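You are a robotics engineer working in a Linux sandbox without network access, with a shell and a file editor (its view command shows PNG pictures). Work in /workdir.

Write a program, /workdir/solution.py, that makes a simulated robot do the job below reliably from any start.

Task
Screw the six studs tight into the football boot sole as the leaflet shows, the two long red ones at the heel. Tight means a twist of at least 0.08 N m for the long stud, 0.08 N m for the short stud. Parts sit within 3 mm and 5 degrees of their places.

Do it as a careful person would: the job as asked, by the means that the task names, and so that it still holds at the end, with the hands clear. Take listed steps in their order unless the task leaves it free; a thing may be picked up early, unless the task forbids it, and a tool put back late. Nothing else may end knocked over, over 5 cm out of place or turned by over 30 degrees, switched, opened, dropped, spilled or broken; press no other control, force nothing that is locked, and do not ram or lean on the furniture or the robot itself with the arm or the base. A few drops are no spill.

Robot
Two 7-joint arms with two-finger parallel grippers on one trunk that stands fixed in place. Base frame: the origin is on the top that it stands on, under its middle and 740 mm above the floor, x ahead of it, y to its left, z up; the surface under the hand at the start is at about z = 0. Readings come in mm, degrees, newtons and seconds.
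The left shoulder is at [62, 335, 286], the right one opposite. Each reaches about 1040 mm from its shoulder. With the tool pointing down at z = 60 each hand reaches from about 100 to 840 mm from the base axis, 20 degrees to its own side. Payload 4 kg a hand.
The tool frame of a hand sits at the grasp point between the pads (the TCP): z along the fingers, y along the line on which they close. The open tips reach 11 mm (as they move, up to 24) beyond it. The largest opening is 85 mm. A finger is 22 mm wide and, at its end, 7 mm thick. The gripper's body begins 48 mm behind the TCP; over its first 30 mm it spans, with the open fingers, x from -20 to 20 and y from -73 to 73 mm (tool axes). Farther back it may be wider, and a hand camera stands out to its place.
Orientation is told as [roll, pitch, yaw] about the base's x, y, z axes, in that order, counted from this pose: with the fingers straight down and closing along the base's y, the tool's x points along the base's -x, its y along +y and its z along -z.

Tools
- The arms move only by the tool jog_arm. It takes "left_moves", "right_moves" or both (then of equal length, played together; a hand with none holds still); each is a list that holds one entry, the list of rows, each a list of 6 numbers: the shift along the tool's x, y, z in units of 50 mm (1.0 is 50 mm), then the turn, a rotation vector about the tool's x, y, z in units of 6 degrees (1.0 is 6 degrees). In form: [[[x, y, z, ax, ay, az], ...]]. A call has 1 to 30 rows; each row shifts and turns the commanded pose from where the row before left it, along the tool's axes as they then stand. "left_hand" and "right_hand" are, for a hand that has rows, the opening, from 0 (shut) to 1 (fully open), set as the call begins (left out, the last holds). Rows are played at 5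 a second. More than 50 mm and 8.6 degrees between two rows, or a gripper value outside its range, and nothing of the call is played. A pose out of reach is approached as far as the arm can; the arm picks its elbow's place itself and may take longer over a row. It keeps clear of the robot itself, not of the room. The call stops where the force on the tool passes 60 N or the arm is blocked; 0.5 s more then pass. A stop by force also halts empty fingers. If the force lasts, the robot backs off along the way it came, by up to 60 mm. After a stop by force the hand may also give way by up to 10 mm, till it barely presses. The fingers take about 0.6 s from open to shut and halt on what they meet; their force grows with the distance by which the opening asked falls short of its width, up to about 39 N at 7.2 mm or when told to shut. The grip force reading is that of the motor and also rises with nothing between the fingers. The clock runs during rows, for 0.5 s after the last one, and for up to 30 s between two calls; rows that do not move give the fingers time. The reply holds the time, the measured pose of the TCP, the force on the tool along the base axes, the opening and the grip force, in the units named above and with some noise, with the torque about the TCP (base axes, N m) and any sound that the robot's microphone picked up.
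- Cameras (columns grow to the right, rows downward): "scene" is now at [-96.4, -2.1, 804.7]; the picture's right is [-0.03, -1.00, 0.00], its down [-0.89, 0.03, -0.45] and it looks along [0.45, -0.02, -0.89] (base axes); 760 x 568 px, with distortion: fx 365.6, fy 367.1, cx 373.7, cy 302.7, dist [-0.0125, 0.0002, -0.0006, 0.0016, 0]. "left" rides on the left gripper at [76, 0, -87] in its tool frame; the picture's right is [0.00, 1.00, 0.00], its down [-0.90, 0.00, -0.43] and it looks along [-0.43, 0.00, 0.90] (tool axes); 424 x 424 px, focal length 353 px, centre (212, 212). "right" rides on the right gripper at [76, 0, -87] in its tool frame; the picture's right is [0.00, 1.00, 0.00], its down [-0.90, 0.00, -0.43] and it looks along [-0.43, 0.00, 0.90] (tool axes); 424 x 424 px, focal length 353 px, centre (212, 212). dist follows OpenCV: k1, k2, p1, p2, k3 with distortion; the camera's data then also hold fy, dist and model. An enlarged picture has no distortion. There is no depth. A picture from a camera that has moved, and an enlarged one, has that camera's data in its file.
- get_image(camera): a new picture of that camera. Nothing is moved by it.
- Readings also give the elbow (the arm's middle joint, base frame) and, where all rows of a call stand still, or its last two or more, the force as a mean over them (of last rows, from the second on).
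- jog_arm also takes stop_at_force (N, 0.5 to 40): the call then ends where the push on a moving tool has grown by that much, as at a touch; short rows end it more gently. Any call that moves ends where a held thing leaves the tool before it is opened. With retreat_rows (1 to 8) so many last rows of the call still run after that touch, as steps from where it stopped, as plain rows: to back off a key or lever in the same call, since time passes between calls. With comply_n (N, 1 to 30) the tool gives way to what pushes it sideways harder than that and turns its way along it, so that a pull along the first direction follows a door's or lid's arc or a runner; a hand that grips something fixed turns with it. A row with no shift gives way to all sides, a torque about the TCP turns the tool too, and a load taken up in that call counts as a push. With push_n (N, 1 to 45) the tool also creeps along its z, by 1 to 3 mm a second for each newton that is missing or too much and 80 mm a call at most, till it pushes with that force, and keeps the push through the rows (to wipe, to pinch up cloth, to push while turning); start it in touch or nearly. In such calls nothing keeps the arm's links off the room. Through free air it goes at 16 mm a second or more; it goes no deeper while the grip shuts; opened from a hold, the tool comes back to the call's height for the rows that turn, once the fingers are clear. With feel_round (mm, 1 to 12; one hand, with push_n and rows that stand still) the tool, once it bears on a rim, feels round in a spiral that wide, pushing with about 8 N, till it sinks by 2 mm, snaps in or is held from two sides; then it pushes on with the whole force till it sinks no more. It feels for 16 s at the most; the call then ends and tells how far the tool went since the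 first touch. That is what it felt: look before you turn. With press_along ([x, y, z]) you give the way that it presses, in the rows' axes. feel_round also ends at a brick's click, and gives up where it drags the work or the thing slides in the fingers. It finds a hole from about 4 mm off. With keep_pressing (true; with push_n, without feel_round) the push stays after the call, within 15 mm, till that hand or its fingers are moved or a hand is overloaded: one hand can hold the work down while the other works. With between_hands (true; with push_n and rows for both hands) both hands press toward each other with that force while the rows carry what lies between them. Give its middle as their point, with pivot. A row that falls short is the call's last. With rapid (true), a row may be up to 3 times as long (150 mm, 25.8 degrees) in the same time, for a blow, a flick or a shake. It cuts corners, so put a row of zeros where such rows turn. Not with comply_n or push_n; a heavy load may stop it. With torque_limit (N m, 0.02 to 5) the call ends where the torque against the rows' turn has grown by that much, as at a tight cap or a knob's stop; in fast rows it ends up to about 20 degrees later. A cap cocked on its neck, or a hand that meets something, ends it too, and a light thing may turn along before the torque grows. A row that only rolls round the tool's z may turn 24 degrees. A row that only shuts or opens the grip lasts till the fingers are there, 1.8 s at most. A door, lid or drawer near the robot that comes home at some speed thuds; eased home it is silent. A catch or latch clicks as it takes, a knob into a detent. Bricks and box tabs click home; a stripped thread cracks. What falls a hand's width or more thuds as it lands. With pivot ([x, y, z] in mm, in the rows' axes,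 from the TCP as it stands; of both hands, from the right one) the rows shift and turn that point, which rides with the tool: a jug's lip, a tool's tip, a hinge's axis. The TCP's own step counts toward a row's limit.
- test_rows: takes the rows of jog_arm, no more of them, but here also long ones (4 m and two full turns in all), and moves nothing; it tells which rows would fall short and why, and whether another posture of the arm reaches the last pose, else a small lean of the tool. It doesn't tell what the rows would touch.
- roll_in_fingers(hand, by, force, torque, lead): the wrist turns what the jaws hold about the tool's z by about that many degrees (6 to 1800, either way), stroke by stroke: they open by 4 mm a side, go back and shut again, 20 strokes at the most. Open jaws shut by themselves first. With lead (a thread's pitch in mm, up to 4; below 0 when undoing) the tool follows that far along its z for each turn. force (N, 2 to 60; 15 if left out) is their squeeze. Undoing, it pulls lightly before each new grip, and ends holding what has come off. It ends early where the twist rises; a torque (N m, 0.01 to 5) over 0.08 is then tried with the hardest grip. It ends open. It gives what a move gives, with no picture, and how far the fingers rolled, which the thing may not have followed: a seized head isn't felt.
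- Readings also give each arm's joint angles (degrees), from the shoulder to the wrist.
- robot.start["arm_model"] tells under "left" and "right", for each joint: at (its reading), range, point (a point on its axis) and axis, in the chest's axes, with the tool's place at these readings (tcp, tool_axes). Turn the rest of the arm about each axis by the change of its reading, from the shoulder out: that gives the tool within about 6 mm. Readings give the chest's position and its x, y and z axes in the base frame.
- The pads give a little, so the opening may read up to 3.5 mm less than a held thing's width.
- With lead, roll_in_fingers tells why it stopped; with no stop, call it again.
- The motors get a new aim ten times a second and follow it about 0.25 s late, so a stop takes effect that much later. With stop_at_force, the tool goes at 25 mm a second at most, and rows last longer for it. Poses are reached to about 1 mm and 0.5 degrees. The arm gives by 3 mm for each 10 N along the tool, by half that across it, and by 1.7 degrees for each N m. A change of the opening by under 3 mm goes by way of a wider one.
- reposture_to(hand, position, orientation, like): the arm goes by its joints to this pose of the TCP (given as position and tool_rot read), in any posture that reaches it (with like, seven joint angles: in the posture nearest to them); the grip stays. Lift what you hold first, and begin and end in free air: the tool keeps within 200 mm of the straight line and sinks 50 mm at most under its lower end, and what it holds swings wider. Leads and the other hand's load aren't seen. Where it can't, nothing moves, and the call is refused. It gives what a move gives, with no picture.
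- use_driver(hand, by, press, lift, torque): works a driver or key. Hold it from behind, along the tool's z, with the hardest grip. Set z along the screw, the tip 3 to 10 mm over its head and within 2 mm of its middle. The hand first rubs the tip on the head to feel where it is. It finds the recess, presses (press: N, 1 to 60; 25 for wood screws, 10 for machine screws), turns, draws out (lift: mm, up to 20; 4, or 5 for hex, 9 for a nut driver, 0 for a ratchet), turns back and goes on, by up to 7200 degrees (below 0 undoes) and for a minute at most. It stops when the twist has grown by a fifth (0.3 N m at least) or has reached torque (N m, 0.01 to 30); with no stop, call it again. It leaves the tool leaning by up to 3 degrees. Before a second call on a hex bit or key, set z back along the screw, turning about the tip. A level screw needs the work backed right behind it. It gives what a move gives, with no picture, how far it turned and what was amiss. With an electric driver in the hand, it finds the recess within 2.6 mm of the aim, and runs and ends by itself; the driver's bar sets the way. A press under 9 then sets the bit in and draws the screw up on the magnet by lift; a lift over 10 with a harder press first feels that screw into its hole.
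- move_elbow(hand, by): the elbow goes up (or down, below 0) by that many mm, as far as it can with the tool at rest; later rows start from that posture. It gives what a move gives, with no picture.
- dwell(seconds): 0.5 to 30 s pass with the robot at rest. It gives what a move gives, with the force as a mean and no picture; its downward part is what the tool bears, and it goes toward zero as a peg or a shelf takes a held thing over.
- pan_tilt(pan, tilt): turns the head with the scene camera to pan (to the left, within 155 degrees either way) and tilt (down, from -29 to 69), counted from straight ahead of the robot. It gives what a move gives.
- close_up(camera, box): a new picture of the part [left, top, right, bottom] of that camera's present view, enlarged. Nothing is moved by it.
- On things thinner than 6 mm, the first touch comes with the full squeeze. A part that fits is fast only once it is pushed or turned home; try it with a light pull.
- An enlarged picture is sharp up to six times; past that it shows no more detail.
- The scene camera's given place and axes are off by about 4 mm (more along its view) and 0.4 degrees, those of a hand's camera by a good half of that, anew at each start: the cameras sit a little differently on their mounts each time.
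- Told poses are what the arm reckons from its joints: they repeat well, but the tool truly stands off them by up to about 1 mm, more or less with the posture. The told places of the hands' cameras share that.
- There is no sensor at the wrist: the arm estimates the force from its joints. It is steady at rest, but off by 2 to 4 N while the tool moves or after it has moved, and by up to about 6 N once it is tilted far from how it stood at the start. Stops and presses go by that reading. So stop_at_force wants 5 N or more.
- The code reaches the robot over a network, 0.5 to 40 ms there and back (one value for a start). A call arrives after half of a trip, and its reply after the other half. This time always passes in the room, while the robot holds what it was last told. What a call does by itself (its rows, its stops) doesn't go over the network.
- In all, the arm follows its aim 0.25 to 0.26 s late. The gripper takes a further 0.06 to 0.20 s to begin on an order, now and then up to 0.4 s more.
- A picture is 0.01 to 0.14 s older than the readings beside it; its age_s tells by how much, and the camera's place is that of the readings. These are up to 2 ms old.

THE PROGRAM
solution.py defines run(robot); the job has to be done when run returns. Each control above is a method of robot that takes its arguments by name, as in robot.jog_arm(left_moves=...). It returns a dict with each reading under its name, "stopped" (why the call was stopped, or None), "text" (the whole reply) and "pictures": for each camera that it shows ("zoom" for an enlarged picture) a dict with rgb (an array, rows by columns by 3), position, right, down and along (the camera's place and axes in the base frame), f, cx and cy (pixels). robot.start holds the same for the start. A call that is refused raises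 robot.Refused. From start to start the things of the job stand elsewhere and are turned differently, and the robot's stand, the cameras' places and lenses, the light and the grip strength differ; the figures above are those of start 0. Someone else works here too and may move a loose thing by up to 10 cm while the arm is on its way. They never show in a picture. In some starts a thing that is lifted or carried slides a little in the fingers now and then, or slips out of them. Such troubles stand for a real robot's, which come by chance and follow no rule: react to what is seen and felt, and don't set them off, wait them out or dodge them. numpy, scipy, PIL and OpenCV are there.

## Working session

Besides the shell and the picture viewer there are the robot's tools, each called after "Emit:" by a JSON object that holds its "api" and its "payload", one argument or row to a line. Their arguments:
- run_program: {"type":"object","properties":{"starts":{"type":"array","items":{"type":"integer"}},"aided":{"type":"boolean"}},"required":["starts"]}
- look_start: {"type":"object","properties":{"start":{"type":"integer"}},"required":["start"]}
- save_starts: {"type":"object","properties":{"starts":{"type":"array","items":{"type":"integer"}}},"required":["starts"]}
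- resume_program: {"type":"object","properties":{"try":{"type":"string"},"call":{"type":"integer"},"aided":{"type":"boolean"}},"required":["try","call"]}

Start 0 reads:
t: 0.0
left_position: [368.8, 75.2, 344.4]
left_tool_rot: [0.0, -0.1, -0.4]
left_wrist_force: [0.0, 0.0, 0.0]
left_ft_torque: [0.0, 0.0, 0.0]
left_grip_width: 85.3
left_grip_force: 0.0
left_joint angles: [21.0, 13.7, -23.9, 85.2, 5.6, 82.2, 135.3]
left_elbow: [153.0, 301.0, 695.0]
right_position: [498.3, -362.1, 296.1]
right_tool_rot: [0.0, -0.1, 0.0]
right_wrist_force: [0.0, 0.0, 0.0]
right_ft_torque: [0.0, 0.0, 0.0]
right_grip_width: 85.3
right_grip_force: 0.1
right_joint angles: [38.2, 28.3, 67.2, 87.4, -26.2, 81.7, -149.7]
right_elbow: [226.9, -211.0, 653.1]
chest position: [0.1, 0.1, 285.8]
chest axes: [[1.0, -0.0004, 0.0], [0.0004, 1.0, 0.0], [0.0, 0.0, 1.0]]
head pan, tilt: [-1.9, 63.1]
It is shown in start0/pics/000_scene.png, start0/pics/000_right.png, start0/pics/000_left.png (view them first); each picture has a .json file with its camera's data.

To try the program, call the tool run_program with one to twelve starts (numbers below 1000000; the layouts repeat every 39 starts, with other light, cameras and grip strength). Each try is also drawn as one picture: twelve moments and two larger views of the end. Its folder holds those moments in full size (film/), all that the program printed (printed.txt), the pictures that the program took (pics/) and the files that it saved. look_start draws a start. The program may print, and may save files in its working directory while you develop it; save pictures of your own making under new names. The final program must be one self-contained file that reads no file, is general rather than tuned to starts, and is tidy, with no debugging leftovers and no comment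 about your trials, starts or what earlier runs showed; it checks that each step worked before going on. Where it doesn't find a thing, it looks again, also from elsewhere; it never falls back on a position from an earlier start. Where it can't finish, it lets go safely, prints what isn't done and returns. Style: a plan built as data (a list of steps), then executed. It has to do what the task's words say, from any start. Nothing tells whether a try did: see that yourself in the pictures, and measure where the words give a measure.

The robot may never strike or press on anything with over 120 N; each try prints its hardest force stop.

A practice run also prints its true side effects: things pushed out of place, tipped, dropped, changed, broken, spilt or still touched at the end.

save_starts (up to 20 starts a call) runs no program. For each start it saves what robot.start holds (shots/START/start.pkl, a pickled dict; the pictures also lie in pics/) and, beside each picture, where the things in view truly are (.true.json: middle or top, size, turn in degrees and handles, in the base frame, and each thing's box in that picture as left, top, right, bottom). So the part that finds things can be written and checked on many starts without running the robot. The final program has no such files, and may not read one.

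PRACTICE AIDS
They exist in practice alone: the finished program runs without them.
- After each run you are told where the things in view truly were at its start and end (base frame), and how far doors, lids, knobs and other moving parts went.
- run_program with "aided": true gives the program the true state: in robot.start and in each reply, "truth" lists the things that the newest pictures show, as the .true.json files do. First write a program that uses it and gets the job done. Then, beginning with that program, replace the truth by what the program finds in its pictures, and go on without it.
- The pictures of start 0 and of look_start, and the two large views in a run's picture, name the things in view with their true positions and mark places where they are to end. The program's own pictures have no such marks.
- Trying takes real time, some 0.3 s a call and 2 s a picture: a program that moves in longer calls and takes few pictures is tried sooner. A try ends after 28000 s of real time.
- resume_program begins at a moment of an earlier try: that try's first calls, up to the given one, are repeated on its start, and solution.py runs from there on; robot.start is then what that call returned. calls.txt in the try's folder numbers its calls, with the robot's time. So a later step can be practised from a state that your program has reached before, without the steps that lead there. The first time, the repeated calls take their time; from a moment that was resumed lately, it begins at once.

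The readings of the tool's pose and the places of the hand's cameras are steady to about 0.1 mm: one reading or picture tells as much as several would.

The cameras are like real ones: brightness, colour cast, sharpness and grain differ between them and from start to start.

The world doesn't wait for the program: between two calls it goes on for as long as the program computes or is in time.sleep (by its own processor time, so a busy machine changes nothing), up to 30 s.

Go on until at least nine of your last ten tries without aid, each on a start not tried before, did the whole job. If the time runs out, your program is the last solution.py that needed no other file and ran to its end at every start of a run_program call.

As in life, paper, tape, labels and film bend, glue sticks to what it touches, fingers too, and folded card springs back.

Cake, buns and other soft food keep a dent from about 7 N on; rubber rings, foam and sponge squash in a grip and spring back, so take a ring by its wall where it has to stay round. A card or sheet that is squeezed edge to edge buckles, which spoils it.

```bash
cd /workdir; ls -laR . | head -50; cat start0/pics/*.json; nproc; free -g; python3 -c "import cv2, scipy, numpy; print(cv2.__version__, scipy.__version__, numpy.__version__)"
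```

```text
.:
total 16
drwxr-xr-x  4 agent agent 4096 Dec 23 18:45 .
drwxr-xr-x 22 root  root  4096 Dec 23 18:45 ..
drwxr-xr-x  2 agent agent 4096 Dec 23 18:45 pics
drwxr-xr-x  3 agent agent 4096 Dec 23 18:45 start0

./pics:
total 8
drwxr-xr-x 2 agent agent 4096 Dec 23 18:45 .
drwxr-xr-x 4 agent agent 4096 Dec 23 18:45 ..

./start0:
total 12
drwxr-xr-x 3 agent agent 4096 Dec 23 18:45 .
drwxr-xr-x 4 agent agent 4096 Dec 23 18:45 ..
drwxr-xr-x 2 agent agent 4096 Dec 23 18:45 pics

./start0/pics:
total 952
drwxr-xr-x 2 agent agent   4096 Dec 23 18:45 .
drwxr-xr-x 3 agent agent   4096 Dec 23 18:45 ..
-rw-r--r-- 1 agent agent    189 Jan  1  1970 000_left.json
-rw-r--r-- 1 agent agent 232844 Jan  1  1970 000_left.png
-rw-r--r-- 1 agent agent    194 Jan  1  1970 000_right.json
-rw-r--r-- 1 agent agent 169714 Jan  1  1970 000_right.png
-rw-r--r-- 1 agent agent    271 Jan  1  1970 000_scene.json
-rw-r--r-- 1 agent agent 546322 Jan  1  1970 000_scene.png
{"position": [292.6, 76.1, 430.7], "right": [0.0068, 1.0, -0.001], "down": [0.902, -0.0057, 0.4317], "along": [0.4317, -0.0038, -0.902], "f": 352.9, "cx": 212.0, "cy": 212.0, "age_s": 0.08}{"position": [421.3, -361.6, 383.1], "right": [0.0003, 1.0, -0.0014], "down": [0.9022, 0.0004, 0.4313], "along": [0.4313, -0.0013, -0.9022], "f": 352.9, "cx": 212.0, "cy": 212.0, "age_s": 0.085}{"position": [-96.4, -2.1, 804.7], "right": [-0.0336, -0.9994, 0.0], "down": [-0.8912, 0.03, -0.4526], "along": [0.4524, -0.0152, -0.8917], "f": 365.6, "cx": 373.7, "cy": 302.7, "fy": 367.1, "dist": [-0.0125, 0.0002, -0.0006, 0.0016, 0], "model": "radial", "age_s": 0.08}2
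               total        used        free      shared  buff/cache   available
Mem:               3           0           3           0           0           3
Swap:              0           0           0
4.12.0 1.16.1 2.3.5
```

View /workdir/start0/pics/000_scene.png

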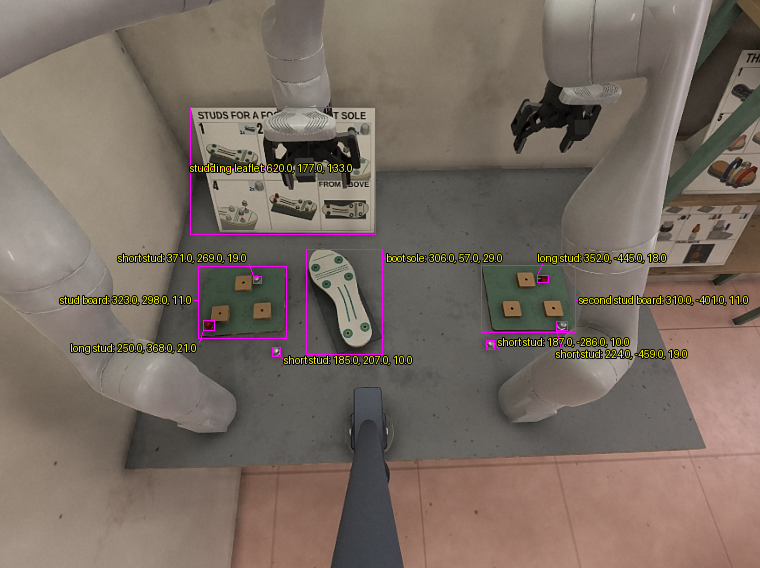

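View /workdir/start0/pics/000_right.png

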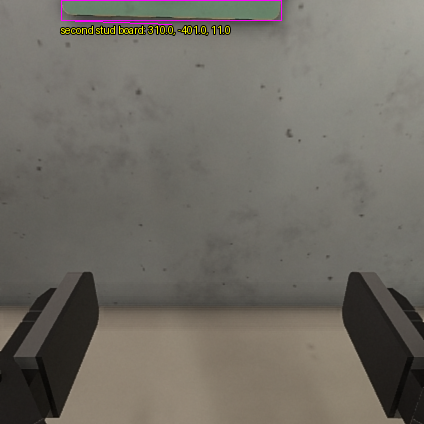

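View /workdir/start0/pics/000_left.png

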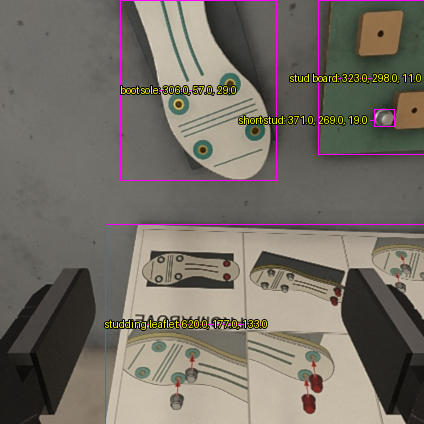

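Emit:
{"api": "save_starts", "payload": {
  "starts": [0,1,2,3,4,5,6,7,8,9,10,11,12,13,14,15,16,17,18,19]
}}

```text
shots/0: start.pkl, pics/000_scene.true.json, pics/000_right.true.json, pics/000_left.true.json
shots/1: start.pkl, pics/000_scene.true.json, pics/000_right.true.json, pics/000_left.true.json
shots/2: start.pkl, pics/000_scene.true.json, pics/000_right.true.json, pics/000_left.true.json
shots/3: start.pkl, pics/000_scene.true.json, pics/000_right.true.json, pics/000_left.true.json
shots/4: start.pkl, pics/000_scene.true.json, pics/000_right.true.json, pics/000_left.true.json
shots/5: start.pkl, pics/000_scene.true.json, pics/000_right.true.json, pics/000_left.true.json
shots/6: start.pkl, pics/000_scene.true.json, pics/000_right.true.json, pics/000_left.true.json
shots/7: start.pkl, pics/000_scene.true.json, pics/000_right.true.json, pics/000_left.true.json
shots/8: start.pkl, pics/000_scene.true.json, pics/000_right.true.json, pics/000_left.true.json
shots/9: start.pkl, pics/000_scene.true.json, pics/000_right.true.json, pics/000_left.true.json
shots/10: start.pkl, pics/000_scene.true.json, pics/000_right.true.json, pics/000_left.true.json
shots/11: start.pkl, pics/000_scene.true.json, pics/000_right.true.json, pics/000_left.true.json
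shots/12: start.pkl, pics/000_scene.true.json, pics/000_right.true.json, pics/000_left.true.json
shots/13: start.pkl, pics/000_scene.true.json, pics/000_right.true.json, pics/000_left.true.json
shots/14: start.pkl, pics/000_scene.true.json, pics/000_right.true.json, pics/000_left.true.json
shots/15: start.pkl, pics/000_scene.true.json, pics/000_right.true.json, pics/000_left.true.json
shots/16: start.pkl, pics/000_scene.true.json, pics/000_right.true.json, pics/000_left.true.json
shots/17: start.pkl, pics/000_scene.true.json, pics/000_right.true.json, pics/000_left.true.json
shots/18: start.pkl, pics/000_scene.true.json, pics/000_right.true.json, pics/000_left.true.json
shots/19: start.pkl, pics/000_scene.true.json, pics/000_right.true.json, pics/000_left.true.json
```

Emit:
{"api": "look_start", "payload": {
  "start": 1
}}

```text
t: 0.0
left_position: [516.8, 416.9, 274.6]
left_tool_rot: [0.0, -0.1, -0.1]
left_wrist_force: [0.0, 0.0, 0.0]
left_ft_torque: [0.0, 0.0, 0.0]
left_grip_width: 85.2
left_grip_force: 0.1
left_joint angles: [27.7, 32.5, 64.6, 85.3, -29.5, 80.7, -141.9]
left_elbow: [269.0, 231.1, 638.2]
right_position: [448.7, -99.8, 274.9]
right_tool_rot: [0.1, 0.0, -0.1]
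right_wrist_force: [0.0, 0.0, 0.0]
right_ft_torque: [0.0, 0.0, 0.0]
right_grip_width: 85.2
right_grip_force: 0.1
right_joint angles: [10.1, 24.2, -30.5, 85.4, 12.5, 73.7, 138.1]
right_elbow: [228.1, -306.9, 671.0]
chest position: [0.0, 0.0, 285.6]
chest axes: [[1.0, -0.0004, 0.0], [0.0004, 1.0, 0.0], [0.0, 0.0, 1.0]]
head pan, tilt: [12.2, 56.2]
pictures: runs/002_start1/pics/000_scene.png, runs/002_start1/pics/000_right.png, runs/002_start1/pics/000_left.png
```

```bash
cd /workdir; ls shots/0 shots/0/pics; cat shots/0/pics/000_scene.true.json; echo; cat shots/1/pics/000_scene.true.json; python3 -c "
import pickle
d=pickle.load(open('shots/0/start.pkl','rb'))
for k,v in d.items():
    if k=='pictures':
        for c,p in v.items(): print(c,{a:(b if a!='rgb' else b.shape) for a,b in p.items()})
    else: print(k,repr(v))
"
```

```text
shots/0:
pics
start.pkl

shots/0/pics:
000_left.json
000_left.png
000_left.true.json
000_right.json
000_right.png
000_right.true.json
000_scene.json
000_scene.png
000_scene.true.json
{"time_s": 0.0, "things": [{"name": "boot sole", "centre": [306.0, 57.0, 29.0], "size": [273.0, 110.0, 58.0], "yaw": 20.0, "tilt": 0, "foot_top_z": [0.0, 58.0], "box": [306, 249, 382, 354]}, {"name": "long stud", "centre": [352.0, -445.0, 18.0], "size": [19.0, 19.0, 24.0], "yaw": 177.0, "tilt": 98, "foot_top_z": [3.0, 32.0], "box": [537, 275, 548, 282]}, {"name": "long stud", "centre": [250.0, 368.0, 21.0], "size": [19.0, 19.0, 24.0], "yaw": -10.0, "tilt": 0, "foot_top_z": [9.0, 34.0], "box": [203, 320, 214, 330]}, {"name": "short stud", "centre": [185.0, 207.0, 10.0], "size": [19.0, 19.0, 20.0], "yaw": 174.0, "tilt": 0, "foot_top_z": [0.0, 20.0], "box": [272, 347, 280, 356]}, {"name": "short stud", "centre": [187.0, -286.0, 10.0], "size": [19.0, 19.0, 20.0],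 "yaw": -131.0, "tilt": 0, "foot_top_z": [0.0, 20.0], "box": [486, 340, 494, 349]}, {"name": "short stud", "centre": [371.0, 269.0, 19.0], "size": [19.0, 19.0, 20.0], "yaw": -104.0, "tilt": 0, "foot_top_z": [9.0, 29.0], "box": [253, 276, 261, 283]}, {"name": "short stud", "centre": [224.0, -459.0, 19.0], "size": [19.0, 19.0, 20.0], "yaw": -175.0, "tilt": 0, "foot_top_z": [9.0, 29.0], "box": [556, 321, 567, 330]}, {"name": "second stud board", "centre": [310.0, -401.0, 11.0], "size": [200.0, 180.0, 21.0], "yaw": -91.0, "tilt": 0, "foot_top_z": [0.0, 21.0], "box": [481, 265, 575, 332]}, {"name": "studding leaflet", "centre": [620.0, 177.0, 133.0], "size": [420.0, 193.0, 265.0], "yaw": -92.0, "tilt": 0, "foot_top_z": [0.0, 265.0], "box": [190, 107, 375, 234]}, {"name": "stud board", "centre": [323.0, 298.0, 11.0], "size": [200.0, 180.0, 21.0], "yaw": -87.0, "tilt": 0, "foot_top_z": [0.0, 21.0], "box": [198, 266, 286, 338]}]}
{"time_s": 0.0, "things": [{"name": "boot sole", "centre": [243.0, 131.0, 29.0], "size": [273.0, 110.0, 58.0], "yaw": 166.0, "tilt": 0, "foot_top_z": [0.0, 58.0], "box": [306, 311, 402, 432]}, {"name": "long stud", "centre": [373.0, -326.0, 18.0], "size": [19.0, 19.0, 24.0], "yaw": -53.0, "tilt": 98, "foot_top_z": [6.0, 29.0], "box": [566, 353, 577, 363]}, {"name": "long stud", "centre": [230.0, 473.0, 21.0], "size": [19.0, 19.0, 24.0], "yaw": -24.0, "tilt": 0, "foot_top_z": [9.0, 34.0], "box": [204, 339, 214, 349]}, {"name": "short stud", "centre": [286.0, 300.0, 9.0], "size": [19.0, 19.0, 20.0], "yaw": -38.0, "tilt": 102, "foot_top_z": [-6.0, 23.0], "box": [286, 336, 295, 344]}, {"name": "short stud", "centre": [182.0, -152.0, 10.0], "size": [19.0, 19.0, 20.0], "yaw": -151.0, "tilt": 0, "foot_top_z": [0.0, 20.0], "box": [480, 421, 490, 431]}, {"name":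 "short stud", "centre": [443.0, 429.0, 10.0], "size": [19.0, 19.0, 20.0], "yaw": 156.0, "tilt": 0, "foot_top_z": [0.0, 20.0], "box": [259, 272, 267, 281]}, {"name": "short stud", "centre": [165.0, -319.0, 10.0], "size": [19.0, 19.0, 20.0], "yaw": -93.0, "tilt": 0, "foot_top_z": [0.0, 20.0], "box": [565, 448, 576, 459]}, {"name": "studding leaflet", "centre": [622.0, 415.0, 133.0], "size": [420.0, 193.0, 265.0], "yaw": -93.0, "tilt": 0, "foot_top_z": [0.0, 265.0], "box": [204, 130, 372, 271]}, {"name": "stud board", "centre": [298.0, 445.0, 11.0], "size": [200.0, 180.0, 21.0], "yaw": -95.0, "tilt": 0, "foot_top_z": [0.0, 21.0], "box": [196, 287, 288, 370]}, {"name": "second stud board", "centre": [339.0, -298.0, 11.0], "size": [200.0, 180.0, 21.0], "yaw": -57.0, "tilt": 0, "foot_top_z": [0.0, 21.0], "box": [497, 323, 620, 425]}]}stopped None
text 't: 0.0\nleft_position: [368.8, 75.2, 344.4]\nleft_tool_rot: [0.0, -0.1, -0.4]\nleft_wrist_force: [0.0, 0.0, 0.0]\nleft_ft_torque: [0.0, 0.0, 0.0]\nleft_grip_width: 85.3\nleft_grip_force: 0.0\nleft_joint angles: [21.0, 13.7, -23.9, 85.2, 5.6, 82.2, 135.3]\nleft_elbow: [153.0, 301.0, 695.0]\nright_position: [498.3, -362.1, 296.1]\nright_tool_rot: [0.0, -0.1, 0.0]\nright_wrist_force: [0.0, 0.0, 0.0]\nright_ft_torque: [0.0, 0.0, 0.0]\nright_grip_width: 85.3\nright_grip_force: 0.1\nright_joint angles: [38.2, 28.3, 67.2, 87.4, -26.2, 81.7, -149.7]\nright_elbow: [226.9, -211.0, 653.1]\nchest position: [0.1, 0.1, 285.8]\nchest axes: [[1.0, -0.0004, 0.0], [0.0004, 1.0, 0.0], [0.0, 0.0, 1.0]]\nhead pan, tilt: [-1.9, 63.1]'
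t 0.0
left_position [368.8, 75.2, 344.4]
left_tool_rot [0.0, -0.1, -0.4]
left_wrist_force [0.0, 0.0, 0.0]
left_ft_torque [0.0, 0.0, 0.0]
left_grip_width 85.3
left_grip_force 0.0
left_joint angles [21.0, 13.7, -23.9, 85.2, 5.6, 82.2, 135.3]
left_elbow [153.0, 301.0, 695.0]
right_position [498.3, -362.1, 296.1]
right_tool_rot [0.0, -0.1, 0.0]
right_wrist_force [0.0, 0.0, 0.0]
right_ft_torque [0.0, 0.0, 0.0]
right_grip_width 85.3
right_grip_force 0.1
right_joint angles [38.2, 28.3, 67.2, 87.4, -26.2, 81.7, -149.7]
right_elbow [226.9, -211.0, 653.1]
chest position [0.1, 0.1, 285.8]
chest axes [[1.0, -0.0004, 0.0], [0.0004, 1.0, 0.0], [0.0, 0.0, 1.0]]
head pan, tilt [-1.9, 63.1]
scene {'position': array([-96.4,  -2.1, 804.7]), 'right': array([-0.0336, -0.9994,  0.    ]), 'down': array([-0.8912,  0.03  , -0.4526]), 'along': array([ 0.4524, -0.0152, -0.8917]), 'f': 365.6, 'cx': 373.7, 'cy': 302.7, 'fy': 367.1, 'dist': array([-0.0125,  0.0002, -0.0006,  0.0016,  0.    ]), 'model': 'radial', 'age_s': 0.08, 'rgb': (568, 760, 3)}
right {'position': array([ 421.3, -361.6,  383.1]), 'right': array([ 3.0e-04,  1.0e+00, -1.4e-03]), 'down': array([9.022e-01, 4.000e-04, 4.313e-01]), 'along': array([ 0.4313, -0.0013, -0.9022]), 'f': 352.9, 'cx': 212.0, 'cy': 212.0, 'age_s': 0.085, 'rgb': (424, 424, 3)}
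left {'position': array([292.6,  76.1, 430.7]), 'right': array([ 0.0068,  1.    , -0.001 ]), 'down': array([ 0.902 , -0.0057,  0.4317]), 'along': array([ 0.4317, -0.0038, -0.902 ]), 'f': 352.9, 'cx': 212.0, 'cy': 212.0, 'age_s': 0.08, 'rgb': (424, 424, 3)}
arm_model {'left': {'at': [20.97, 13.66, -23.93, 85.2, 5.61, 82.2, 135.32], 'range': [[-175.0, 175.0], [-126.0, 126.0], [-175.0, 175.0], [2.0, 145.0], [-175.0, 175.0], [-117.0, 117.0], [-175.0, 175.0]], 'point': [[60.0, 330.0, -128.3], [61.9, 335.0, 0.0], [110.6, 323.2, 204.5], [152.5, 300.9, 409.5], [294.0, 150.2, 382.2], [368.1, 75.8, 368.1], [368.3, 75.5, 200.6]], 'axis': [[0.0, 0.0, -1.0], [0.3579, 0.9338, 0.0], [0.2205, -0.0845, 0.9717], [0.6952, 0.7124, -0.0958], [0.7002, -0.7013, -0.1338], [0.7078, 0.7064, 0.0012], [0.0022, -0.0005, -1.0]], 'slides': [False, False, False, False, False, False, False], 'tcp': [368.6, 75.5, 58.6], 'tool_axes': [[-1.0, 0.0065, -0.0022], [0.0065, 1.0, -0.0005], [0.0022, -0.0005, -1.0]]}, 'right': {'at': [38.22, 28.31, 67.19, 87.37, -26.24, 81.66, -149.71], 'range': [[-175.0, 175.0], [-126.0, 126.0], [-175.0, 175.0], [2.0, 145.0], [-175.0, 175.0], [-117.0, 117.0], [-175.0, 175.0]], 'point': [[60.0, -330.0, -128.3], [63.3, -334.2, 0.0], [145.7, -277.5, 185.2], [226.6, -210.6, 367.7], [407.3, -309.5, 335.0], [497.9, -362.2, 319.8], [498.3, -362.2, 152.4]], 'axis': [[0.0, 0.0, 1.0], [-0.6186, 0.7857, 0.0], [-0.3727, -0.2934, -0.8804], [0.3977, 0.8066, -0.4372], [-0.8546, 0.4991, 0.1433], [0.5043, 0.8635, 0.0004], [-0.0017, 0.0005, 1.0]], 'slides': [False, False, False, False, False, False, False], 'tcp': [498.5, -362.2, 10.3], 'tool_axes': [[-1.0, 0.0, -0.0017], [0.0, 1.0, -0.0005], [0.0017, -0.0005, -1.0]]}}
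```

View /workdir/runs/002_start1/pics/000_scene.png

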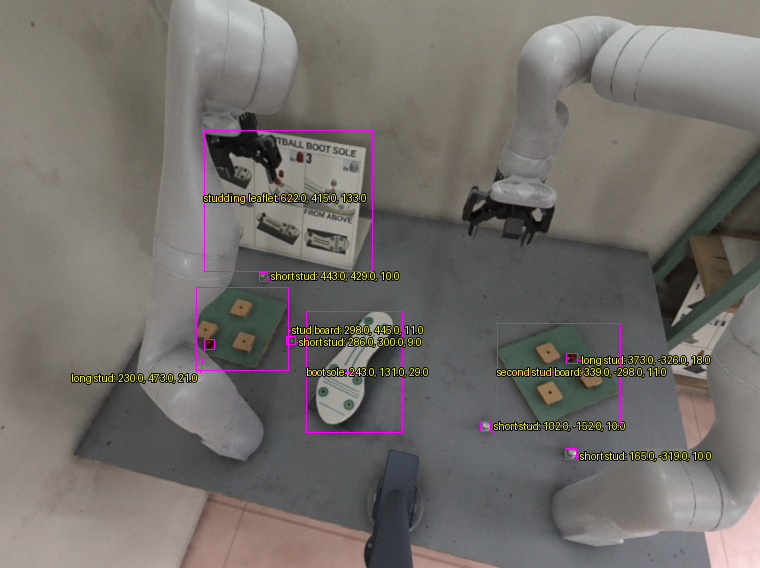

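Emit:
{"api": "save_starts", "payload": {
  "starts": [20,21,22,23,24,25,26,27,28,29,30,31,32,33,34,35,36,37,38]
}}

```text
shots/20: start.pkl, pics/000_scene.true.json, pics/000_right.true.json, pics/000_left.true.json
shots/21: start.pkl, pics/000_scene.true.json, pics/000_right.true.json, pics/000_left.true.json
shots/22: start.pkl, pics/000_scene.true.json, pics/000_right.true.json, pics/000_left.true.json
shots/23: start.pkl, pics/000_scene.true.json, pics/000_right.true.json, pics/000_left.true.json
shots/24: start.pkl, pics/000_scene.true.json, pics/000_right.true.json, pics/000_left.true.json
shots/25: start.pkl, pics/000_scene.true.json, pics/000_right.true.json, pics/000_left.true.json
shots/26: start.pkl, pics/000_scene.true.json, pics/000_right.true.json, pics/000_left.true.json
shots/27: start.pkl, pics/000_scene.true.json, pics/000_right.true.json, pics/000_left.true.json
shots/28: start.pkl, pics/000_scene.true.json, pics/000_right.true.json, pics/000_left.true.json
shots/29: start.pkl, pics/000_scene.true.json, pics/000_right.true.json, pics/000_left.true.json
shots/30: start.pkl, pics/000_scene.true.json, pics/000_right.true.json, pics/000_left.true.json
shots/31: start.pkl, pics/000_scene.true.json, pics/000_right.true.json, pics/000_left.true.json
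shots/32: start.pkl, pics/000_scene.true.json, pics/000_right.true.json, pics/000_left.true.json
shots/33: start.pkl, pics/000_scene.true.json, pics/000_right.true.json, pics/000_left.true.json
shots/34: start.pkl, pics/000_scene.true.json, pics/000_right.true.json, pics/000_left.true.json
shots/35: start.pkl, pics/000_scene.true.json, pics/000_right.true.json, pics/000_left.true.json
shots/36: start.pkl, pics/000_scene.true.json, pics/000_right.true.json, pics/000_left.true.json
shots/37: start.pkl, pics/000_scene.true.json, pics/000_right.true.json, pics/000_left.true.json
shots/38: start.pkl, pics/000_scene.true.json, pics/000_right.true.json, pics/000_left.true.json
```

```bash
cd /workdir; python3 -c "
import json,pickle
for s in range(39):
    try: t=json.load(open(f'shots/{s}/pics/000_scene.true.json'))['things']
    except Exception as e: print(s,e); continue
    d=pickle.load(open(f'shots/{s}/start.pkl','rb'))
    print('---',s,d['left_position'],d['right_position'],d['head pan, tilt'],d['chest position'])
    for x in t:
        print('   ',x['name'][:12].ljust(12),[int(v) for v in x['centre']],int(x['yaw']),x['tilt'], x['size'] if 'stud' not in x['name'] else '')
" | head -230
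```

```text
--- 0 [368.8, 75.2, 344.4] [498.3, -362.1, 296.1] [-1.9, 63.1] [0.1, 0.1, 285.8]
    boot sole    [306, 57, 29] 20 0 [273.0, 110.0, 58.0]
    long stud    [352, -445, 18] 177 98 
    long stud    [250, 368, 21] -10 0 
    short stud   [185, 207, 10] 174 0 
    short stud   [187, -286, 10] -131 0 
    short stud   [371, 269, 19] -104 0 
    short stud   [224, -459, 19] -175 0 
    second stud  [310, -401, 11] -91 0 
    studding lea [620, 177, 133] -92 0 
    stud board   [323, 298, 11] -87 0 
--- 1 [516.8, 416.9, 274.6] [448.7, -99.8, 274.9] [12.2, 56.2] [0.0, 0.0, 285.6]
    boot sole    [243, 131, 29] 166 0 [273.0, 110.0, 58.0]
    long stud    [373, -326, 18] -53 98 
    long stud    [230, 473, 21] -24 0 
    short stud   [286, 300, 9] -38 102 
    short stud   [182, -152, 10] -151 0 
    short stud   [443, 429, 10] 156 0 
    short stud   [165, -319, 10] -93 0 
    studding lea [622, 415, 133] -93 0 
    stud board   [298, 445, 11] -95 0 
    second stud  [339, -298, 11] -57 0 
--- 2 [402.0, 223.6, 342.1] [425.5, -173.8, 351.7] [6.4, 65.1] [-0.1, 0.0, 285.8]
    boot sole    [205, 116, 29] -73 0 [273.0, 110.0, 58.0]
    long stud    [431, -261, 12] -128 0 
    long stud    [328, 553, 9] 70 98 
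    short stud   [305, 363, 10] -31 0 
    short stud   [309, -226, 19] -96 0 
    short stud   [395, 432, 19] -91 0 
    short stud   [335, -360, 10] -148 0 
    second stud  [302, -250, 11] -88 0 
    stud board   [393, 414, 11] -68 0 
    studding lea [632, 404, 133] -89 0 
--- 3 [389.1, 491.8, 300.1] [374.7, 34.1, 365.1] [21.9, 68.8] [0.1, 0.1, 285.7]
    boot sole    [280, 159, 29] 83 0 [273.0, 110.0, 58.0]
    long stud    [301, -202, 28] 162 0 
    short stud   [202, 384, 19] -138 0 
    short stud   [114, -171, 10] 169 0 
    short stud   [367, 530, 10] -137 0 
    short stud   [109, -226, 10] 130 0 
    studding lea [547, 352, 133] -99 0 
    stud board   [233, 469, 11] -96 0 
    second stud  [263, -189, 11] -108 0 
--- 4 [458.1, 511.9, 276.9] [375.4, -24.4, 274.8] [28.6, 60.3] [0.1, 0.1, 285.5]
    boot sole    [232, 112, 29] 157 0 [273.0, 110.0, 58.0]
    long stud    [303, -170, 28] 175 0 
    short stud   [120, -165, 10] -107 0 
    short stud   [317, 471, 19] -104 0 
    short stud   [161, -183, 10] 140 0 
    studding lea [538, 460, 133] -96 0 
    second stud  [263, -166, 11] -95 0 
    stud board   [270, 433, 11] -91 0 
--- 5 [485.3, 315.2, 290.1] [429.2, -164.6, 369.2] [11.7, 66.2] [0.1, 0.2, 285.8]
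    boot sole    [258, 100, 29] -175 0 [273.0, 110.0, 58.0]
    long stud    [368, -337, 12] -144 0 
    long stud    [275, 500, 12] 71 0 
    short stud   [207, 283, 19] 88 0 
    short stud   [235, -180, 10] -137 0 
    short stud   [264, 411, 19] -10 0 
    short stud   [294, -393, 19] -62 0 
    studding lea [542, 300, 133] -83 0 
    stud board   [220, 370, 11] -87 0 
    second stud  [246, -306, 11] -90 0 
--- 6 [421.6, 430.8, 301.8] [376.0, 10.2, 323.0] [8.7, 67.1] [-0.2, -0.1, 285.9]
    boot sole    [238, 120, 29] -103 0 [273.0, 110.0, 58.0]
    long stud    [329, -267, 21] -109 0 
    short stud   [190, 312, 10] 25 0 
    short stud   [300, -116, 18] -161 102 
    short stud   [231, 485, 19] -111 51 
    short stud   [131, -276, 10] 45 0 
    studding lea [557, 393, 133] -95 0 
    stud board   [227, 500, 11] -116 0 
    second stud  [281, -197, 11] -108 0 
--- 7 [404.9, 518.4, 337.1] [377.0, 1.5, 304.9] [19.5, 68.9] [0.0, 0.1, 285.8]
    boot sole    [205, 194, 29] 90 0 [273.0, 110.0, 58.0]
    long stud    [222, -95, 21] 151 0 
    long stud    [220, 562, 21] 143 0 
    short stud   [164, -25, 10] -146 0 
    short stud   [249, 508, 10] 28 0 
    short stud   [61, -176, 10] -30 0 
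    studding lea [447, 423, 133] -100 0 
    second stud  [216, -177, 11] -88 0 
    stud board   [144, 516, 11] -108 0 
--- 8 [439.5, 135.6, 301.5] [456.6, -295.2, 265.3] [4.3, 68.8] [-0.0, 0.0, 286.0]
    boot sole    [344, 66, 29] -173 0 [273.0, 110.0, 58.0]
    long stud    [373, -322, 21] 69 0 
    long stud    [227, 399, 21] -62 0 
    short stud   [164, 311, 10] 42 0 
    short stud   [184, -302, 10] 152 0 
    short stud   [306, 334, 19] -35 0 
    short stud   [195, -367, 10] 116 0 
    studding lea [616, 255, 133] -89 0 
    second stud  [298, -352, 11] -90 0 
    stud board   [300, 315, 11] -96 0 
--- 9 [405.9, 215.7, 364.3] [479.4, -256.0, 306.4] [3.9, 61.9] [-0.1, -0.0, 285.8]
    boot sole    [272, 96, 29] -7 0 [273.0, 110.0, 58.0]
    long stud    [333, -337, 21] 71 0 
    long stud    [260, 429, 18] -130 98 
    short stud   [272, 306, 19] 43 0 
    short stud   [266, -230, 19] 147 0 
    short stud   [392, 346, 10] -89 0 
    short stud   [213, -404, 19] -38 0 
    studding lea [557, 282, 133] -92 0 
    second stud  [273, -312, 11] -73 0 
    stud board   [257, 409, 11] -103 0 
--- 10 [418.9, 189.9, 349.4] [443.4, -122.4, 309.6] [-8.7, 66.8] [0.1, 0.3, 285.9]
    boot sole    [349, 136, 29] -146 0 [273.0, 110.0, 58.0]
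    long stud    [427, -250, 12] 73 0 
    long stud    [268, 420, 21] -126 0 
    short stud   [176, 351, 10] 102 0 
    short stud   [214, -227, 19] 73 0 
    short stud   [355, 369, 19] -70 0 
    short stud   [336, -356, 19] 34 0 
    second stud  [293, -256, 11] -94 0 
    studding lea [609, 408, 133] -89 0 
    stud board   [354, 410, 11] -79 0 
--- 11 [416.0, 194.9, 342.9] [425.8, -173.6, 269.9] [8.9, 64.4] [0.0, -0.3, 285.8]
    boot sole    [247, 77, 29] 158 0 [273.0, 110.0, 58.0]
    long stud    [354, -177, 18] -148 98 
    short stud   [291, 284, 9] 21 102 
    short stud   [252, -206, 18] 20 102 
    short stud   [302, 418, 19] 148 0 
    short stud   [169, -322, 10] -119 0 
    second stud  [350, -227, 11] -63 0 
    studding lea [606, 357, 133] -96 0 
    stud board   [308, 428, 11] -90 0 
--- 12 [420.3, 186.1, 288.5] [473.7, -265.5, 333.9] [-1.4, 63.7] [0.0, 0.0, 285.8]
    boot sole    [355, 62, 29] -14 0 [273.0, 110.0, 58.0]
    long stud    [390, -314, 12] 165 0 
    long stud    [352, 366, 21] 13 0 
    short stud   [230, 216, 19] 141 0 
    short stud   [312, -194, 10] 17 0 
    short stud   [440, 257, 9] 119 102 
    short stud   [324, -388, 18] -121 44 
    studding lea [629, 313, 133] -89 0 
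    stud board   [307, 290, 11] -94 0 
    second stud  [298, -365, 11] -78 0 
--- 13 [532.4, 414.7, 276.3] [452.7, -79.8, 360.3] [6.3, 63.9] [-0.1, 0.0, 286.1]
    boot sole    [271, 127, 29] -107 0 [273.0, 110.0, 58.0]
    long stud    [301, -247, 18] -91 98 
    long stud    [302, 572, 12] 60 0 
    short stud   [296, 353, 19] -77 0 
    short stud   [238, -223, 19] -50 0 
    short stud   [370, 399, 10] 99 0 
    short stud   [262, -355, 10] 156 0 
    studding lea [561, 328, 133] -89 0 
    stud board   [266, 411, 11] -84 0 
    second stud  [304, -246, 11] -92 0 
--- 14 [477.4, 407.2, 307.6] [375.6, -21.7, 327.7] [21.8, 68.2] [-0.0, 0.1, 285.8]
    boot sole    [270, 139, 29] -81 0 [273.0, 110.0, 58.0]
    long stud    [306, -224, 21] -135 0 
    short stud   [223, 428, 9] -45 102 
    short stud   [283, -130, 19] 109 0 
    short stud   [313, 552, 19] 147 0 
    short stud   [257, -273, 10] -159 0 
    studding lea [623, 441, 133] -89 0 
    second stud  [298, -152, 11] -90 0 
    stud board   [331, 557, 11] -102 0 
--- 15 [459.5, -3.5, 371.1] [418.7, -504.3, 311.8] [-3.9, 60.5] [-0.1, 0.0, 286.0]
    boot sole    [243, -40, 29] 14 0 [273.0, 110.0, 58.0]
    long stud    [428, -432, 12] -81 0 
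    long stud    [215, 355, 12] -166 0 
    short stud   [211, 136, 19] 144 0 
    short stud   [252, -322, 10] 43 180 
    short stud   [299, 188, 19] -102 0 
    short stud   [221, -494, 19] 36 0 
    second stud  [296, -463, 11] -99 0 
    studding lea [588, 114, 133] -96 0 
--- 16 [224.8, 638.1, 301.7] [375.3, -11.5, 317.7] [29.3, 65.1] [0.0, 0.2, 285.8]
    boot sole    [255, 138, 29] -113 0 [273.0, 110.0, 58.0]
    long stud    [424, -182, 12] -89 0 
    long stud    [213, 614, 21] 33 0 
    short stud   [275, 501, 18] 129 102 
    short stud   [387, -139, 19] 100 0 
    short stud   [323, 574, 19] -61 0 
    short stud   [357, -245, 19] 80 0 
    stud board   [255, 546, 11] -63 0 
    second stud  [298, -152, 11] -90 0 
    studding lea [557, 437, 133] -81 0 
--- 17 [419.8, 186.6, 366.5] [365.9, -88.2, 345.3] [4.6, 63.1] [-0.0, -0.1, 285.6]
    boot sole    [312, 85, 29] 56 0 [273.0, 110.0, 58.0]
    long stud    [387, -295, 21] 9 0 
    short stud   [243, 285, 10] 51 0 
    short stud   [221, -210, 19] -157 0 
    short stud   [363, 452, 19] -160 0 
    short stud   [204, -373, 10] -137 0 
    second stud  [305, -234, 11] -92 0 
    studding lea [605, 399, 133] -98 0 
    stud board   [342, 421, 11] -90 0 
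--- 18 [493.4, 386.0, 360.4] [371.8, -59.6, 312.1] [11.3, 64.4] [0.1, -0.0, 285.8]
    boot sole    [260, 172, 29] 153 0 [273.0, 110.0, 58.0]
    long stud    [361, -286, 12] 46 0 
    short stud   [140, 366, 9] 88 102 
    short stud   [167, -234, 19] -76 0 
    short stud   [345, 477, 19] -47 0 
    short stud   [220, -343, 19] 26 0 
    studding lea [550, 388, 133] -96 0 
    second stud  [248, -252, 11] -90 0 
    stud board   [268, 423, 11] -77 0 
--- 19 [454.5, 410.7, 342.4] [453.2, -77.6, 340.2] [8.5, 65.6] [-0.0, 0.1, 285.9]
    boot sole    [233, 115, 29] -86 0 [273.0, 110.0, 58.0]
    long stud    [355, -284, 21] 55 0 
    short stud   [282, 332, 19] -53 0 
    short stud   [161, -162, 10] 82 0 
    short stud   [313, 396, 19] 118 0 
    short stud   [188, -331, 10] 152 0 
    studding lea [606, 326, 133] -83 0 
    stud board   [310, 411, 11] -94 0 
    second stud  [322, -252, 11] -94 0 
--- 20 [401.2, 481.3, 368.0] [375.8, 8.3, 371.1] [16.3, 61.9] [-0.0, 0.0, 285.9]
    boot sole    [300, 167, 29] 32 0 [273.0, 110.0, 58.0]
    long stud    [433, -229, 9] 41 98 
    short stud   [326, 407, 19] 158 0 
    short stud   [217, -110, 19] 3 0 
    short stud   [387, 476, 19] 129 0 
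    short stud   [295, -350, 9] -168 102 
    studding lea [578, 449, 133] -95 0 
    stud board   [325, 424, 11] -84 0 
    second stud  [298, -202, 11] -90 0 
--- 21 [399.7, 227.1, 286.7] [486.9, -241.4, 264.5] [6.2, 60.2] [-0.1, 0.1, 285.8]
    boot sole    [225, 120, 29] 50 0 [273.0, 110.0, 58.0]
    long stud    [301, -356, 21] 160 0 
    long stud    [239, 493, 18] -1 99 
    short stud   [142, 305, 10] -47 0 
    short stud   [115, -254, 10] -61 0 
    short stud   [286, 391, 19] -171 0 
    short stud   [234, -429, 10] -35 0 
    studding lea [537, 357, 133] -96 0 
    second stud  [259, -286, 11] -83 0 
    stud board   [290, 404, 11] -86 0 Exception ignored on flushing sys.stdout:
BrokenPipeError: [Errno 32] Broken pipe
```

```bash
cd /workdir; python3 -c "
import json,pickle
for s in range(22,39):
    t=json.load(open(f'shots/{s}/pics/000_scene.true.json'))['things']
    print('---',s, ' | '.join(x['name'][:7]+str([int(v) for v in x['centre']]).replace(' ','')+str(int(x['yaw']))+'/'+str(x['tilt']) for x in t))
"
python3 -c "
import cv2,numpy as np
ims=[cv2.resize(cv2.imread(f'/workdir/shots/{s}/pics/000_scene.png'),None,fx=0.66,fy=0.66,interpolation=cv2.INTER_AREA) for s in range(2,14)]
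cv2.imwrite('/workdir/pics/m.png',np.vstack([np.hstack(ims[i*3:i*3+3]) for i in range(4)]))
"
```

```text
--- 22 boot so[257,51,29]47/0 | long st[338,-239,21]91/0 | short s[302,301,10]124/0 | short s[246,-158,10]113/0 | short s[432,436,10]0/180 | short s[240,-340,10]133/0 | studdin[610,333,133]-88/0 | second [337,-238,11]-97/0 | stud bo[308,428,11]-90/0
--- 23 boot so[239,210,29]111/0 | long st[328,-188,12]-58/0 | long st[160,650,12]-132/0 | short s[85,501,10]-137/0 | short s[214,-36,10]-151/0 | short s[254,647,10]-33/180 | short s[181,-298,9]81/102 | stud bo[224,507,11]-84/0 | second [198,-152,11]-90/0 | studdin[485,512,133]-89/0
--- 24 boot so[329,138,29]75/0 | long st[323,-244,18]-1/94 | long st[323,477,21]158/0 | short s[173,407,10]-43/0 | short s[224,-57,9]-159/102 | short s[364,421,19]77/0 | short s[287,-349,9]-151/102 | studdin[612,381,133]-92/0 | second [298,-202,11]-90/0 | stud bo[363,445,11]-113/0
--- 25 boot so[327,153,29]-60/0 | long st[386,-173,18]-14/98 | short s[270,361,19]-102/0 | short s[325,-142,19]143/0 | short s[368,487,19]11/0 | short s[248,-390,10]-92/0 | studdin[582,347,133]-85/0 | second [318,-212,11]-91/0 | stud bo[284,473,11]-69/0
--- 26 boot so[227,131,29]109/0 | long st[332,-182,12]-69/0 | long st[96,578,12]80/0 | short s[95,427,10]70/0 | short s[196,-55,19]-29/0 | short s[258,484,18]-88/102 | short s[229,-294,9]-38/102 | stud bo[226,525,11]-96/0 | second [196,-143,11]-94/0
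--- 27 boot so[299,73,29]178/0 | long st[411,-321,12]-2/0 | long st[270,401,21]-69/0 | short s[265,190,10]40/0 | short s[354,-303,19]48/0 | short s[368,327,10]-128/0 | short s[339,-500,9]157/102 | studdin[601,292,133]-84/0 | second [298,-352,11]-90/0 | stud bo[280,378,11]-114/0
--- 28 boot so[280,112,29]-11/0 | long st[344,-313,18]-17/98 | long st[328,475,21]-119/0 | short s[225,381,19]-131/0 | short s[172,-214,10]11/0 | short s[429,450,10]-168/0 | short s[174,-323,10]97/0 | studdin[596,391,133]-85/0 | stud bo[289,424,11]-80/0 | second [312,-263,11]-103/0
--- 29 boot so[263,108,29]-38/0 | long st[282,-240,21]151/0 | short s[260,-145,19]-43/0 | short s[288,501,19]111/0 | short s[111,-266,9]83/102 | studdin[553,412,133]-87/0 | stud bo[312,508,11]-99/0 | second [248,-202,11]-90/0
--- 30 boot so[311,75,29]-25/0 | long st[409,-284,12]-2/0 | long st[336,549,9]40/98 | short s[239,369,10]171/0 | short s[223,-197,19]-8/0 | short s[350,376,19]115/0 | short s[255,-348,19]101/0 | studdin[589,352,133]-85/0 | stud bo[349,405,11]-101/0 | second [298,-252,11]-90/0
--- 31 boot so[283,124,29]123/0 | long st[315,-144,21]107/0 | long st[215,577,21]68/0 | short s[217,345,9]-178/102 | short s[261,-99,18]-100/102 | short s[277,529,19]-54/0 | short s[209,-338,10]157/0 | studdin[550,472,133]-90/0 | second [256,-169,11]-96/0 | stud bo[276,496,11]-87/0
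--- 32 boot so[252,104,29]159/0 | long st[337,-364,21]-140/0 | long st[233,499,21]-47/0 | short s[246,379,19]-94/0 | short s[320,-146,9]-3/102 | short s[368,411,19]-18/0 | short s[228,-394,9]143/102 | second [350,-285,11]-112/0 | studdin[586,288,133]-86/0 | stud bo[300,454,11]-111/0
--- 33 boot so[344,155,29]-73/0 | long st[422,-234,12]-113/0 | long st[222,542,12]11/180 | short s[433,-119,9]106/102 | short s[357,479,19]109/0 | short s[349,-289,19]-54/0 | studdin[618,327,133]-91/0 | stud bo[371,475,11]-74/0 | second [295,-189,11]-90/0
--- 34 boot so[288,30,29]-151/0 | long st[297,-352,21]163/0 | long st[246,422,12]-102/0 | short s[319,219,19]-170/0 | short s[243,-246,10]-127/0 | short s[385,265,10]-117/0 | short s[238,-447,18]108/44 | studdin[562,199,133]-92/0 | stud bo[241,270,11]-93/0 | second [255,-410,11]-99/0
--- 35 boot so[220,82,29]-102/0 | long st[376,-314,12]-98/0 | long st[257,490,12]-82/0 | short s[153,368,10]165/0 | short s[267,-219,19]122/0 | short s[364,392,10]-64/0 | short s[251,-439,10]-8/0 | studdin[502,318,133]-87/0 | second [247,-297,11]-83/0 | stud bo[258,378,11]-90/0
--- 36 boot so[317,122,29]10/0 | long st[362,-250,18]-165/98 | long st[268,435,21]-73/0 | short s[359,318,19]115/0 | short s[191,-267,10]18/0 | short s[432,315,9]4/102 | short s[193,-435,10]3/0 | studdin[598,259,133]-96/0 | second [366,-256,11]-76/0 | stud bo[331,370,11]-111/0
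--- 37 boot so[200,-33,29]74/0 | long st[385,-401,12]23/0 | long st[192,411,12]63/0 | short s[119,225,9]53/102 | short s[302,-403,18]106/43 | short s[248,259,19]-26/0 | studdin[509,232,133]-98/0 | second [260,-430,11]-93/0
--- 38 boot so[244,160,29]-81/0 | long st[363,-196,12]65/0 | long st[169,610,9]42/98 | short s[241,469,19]-84/0 | short s[305,-152,19]158/0 | short s[306,510,18]75/102 | short s[218,-317,10]59/0 | studdin[524,393,133]-93/0 | second [248,-202,11]-90/0 | stud bo[261,479,11]-97/0
```

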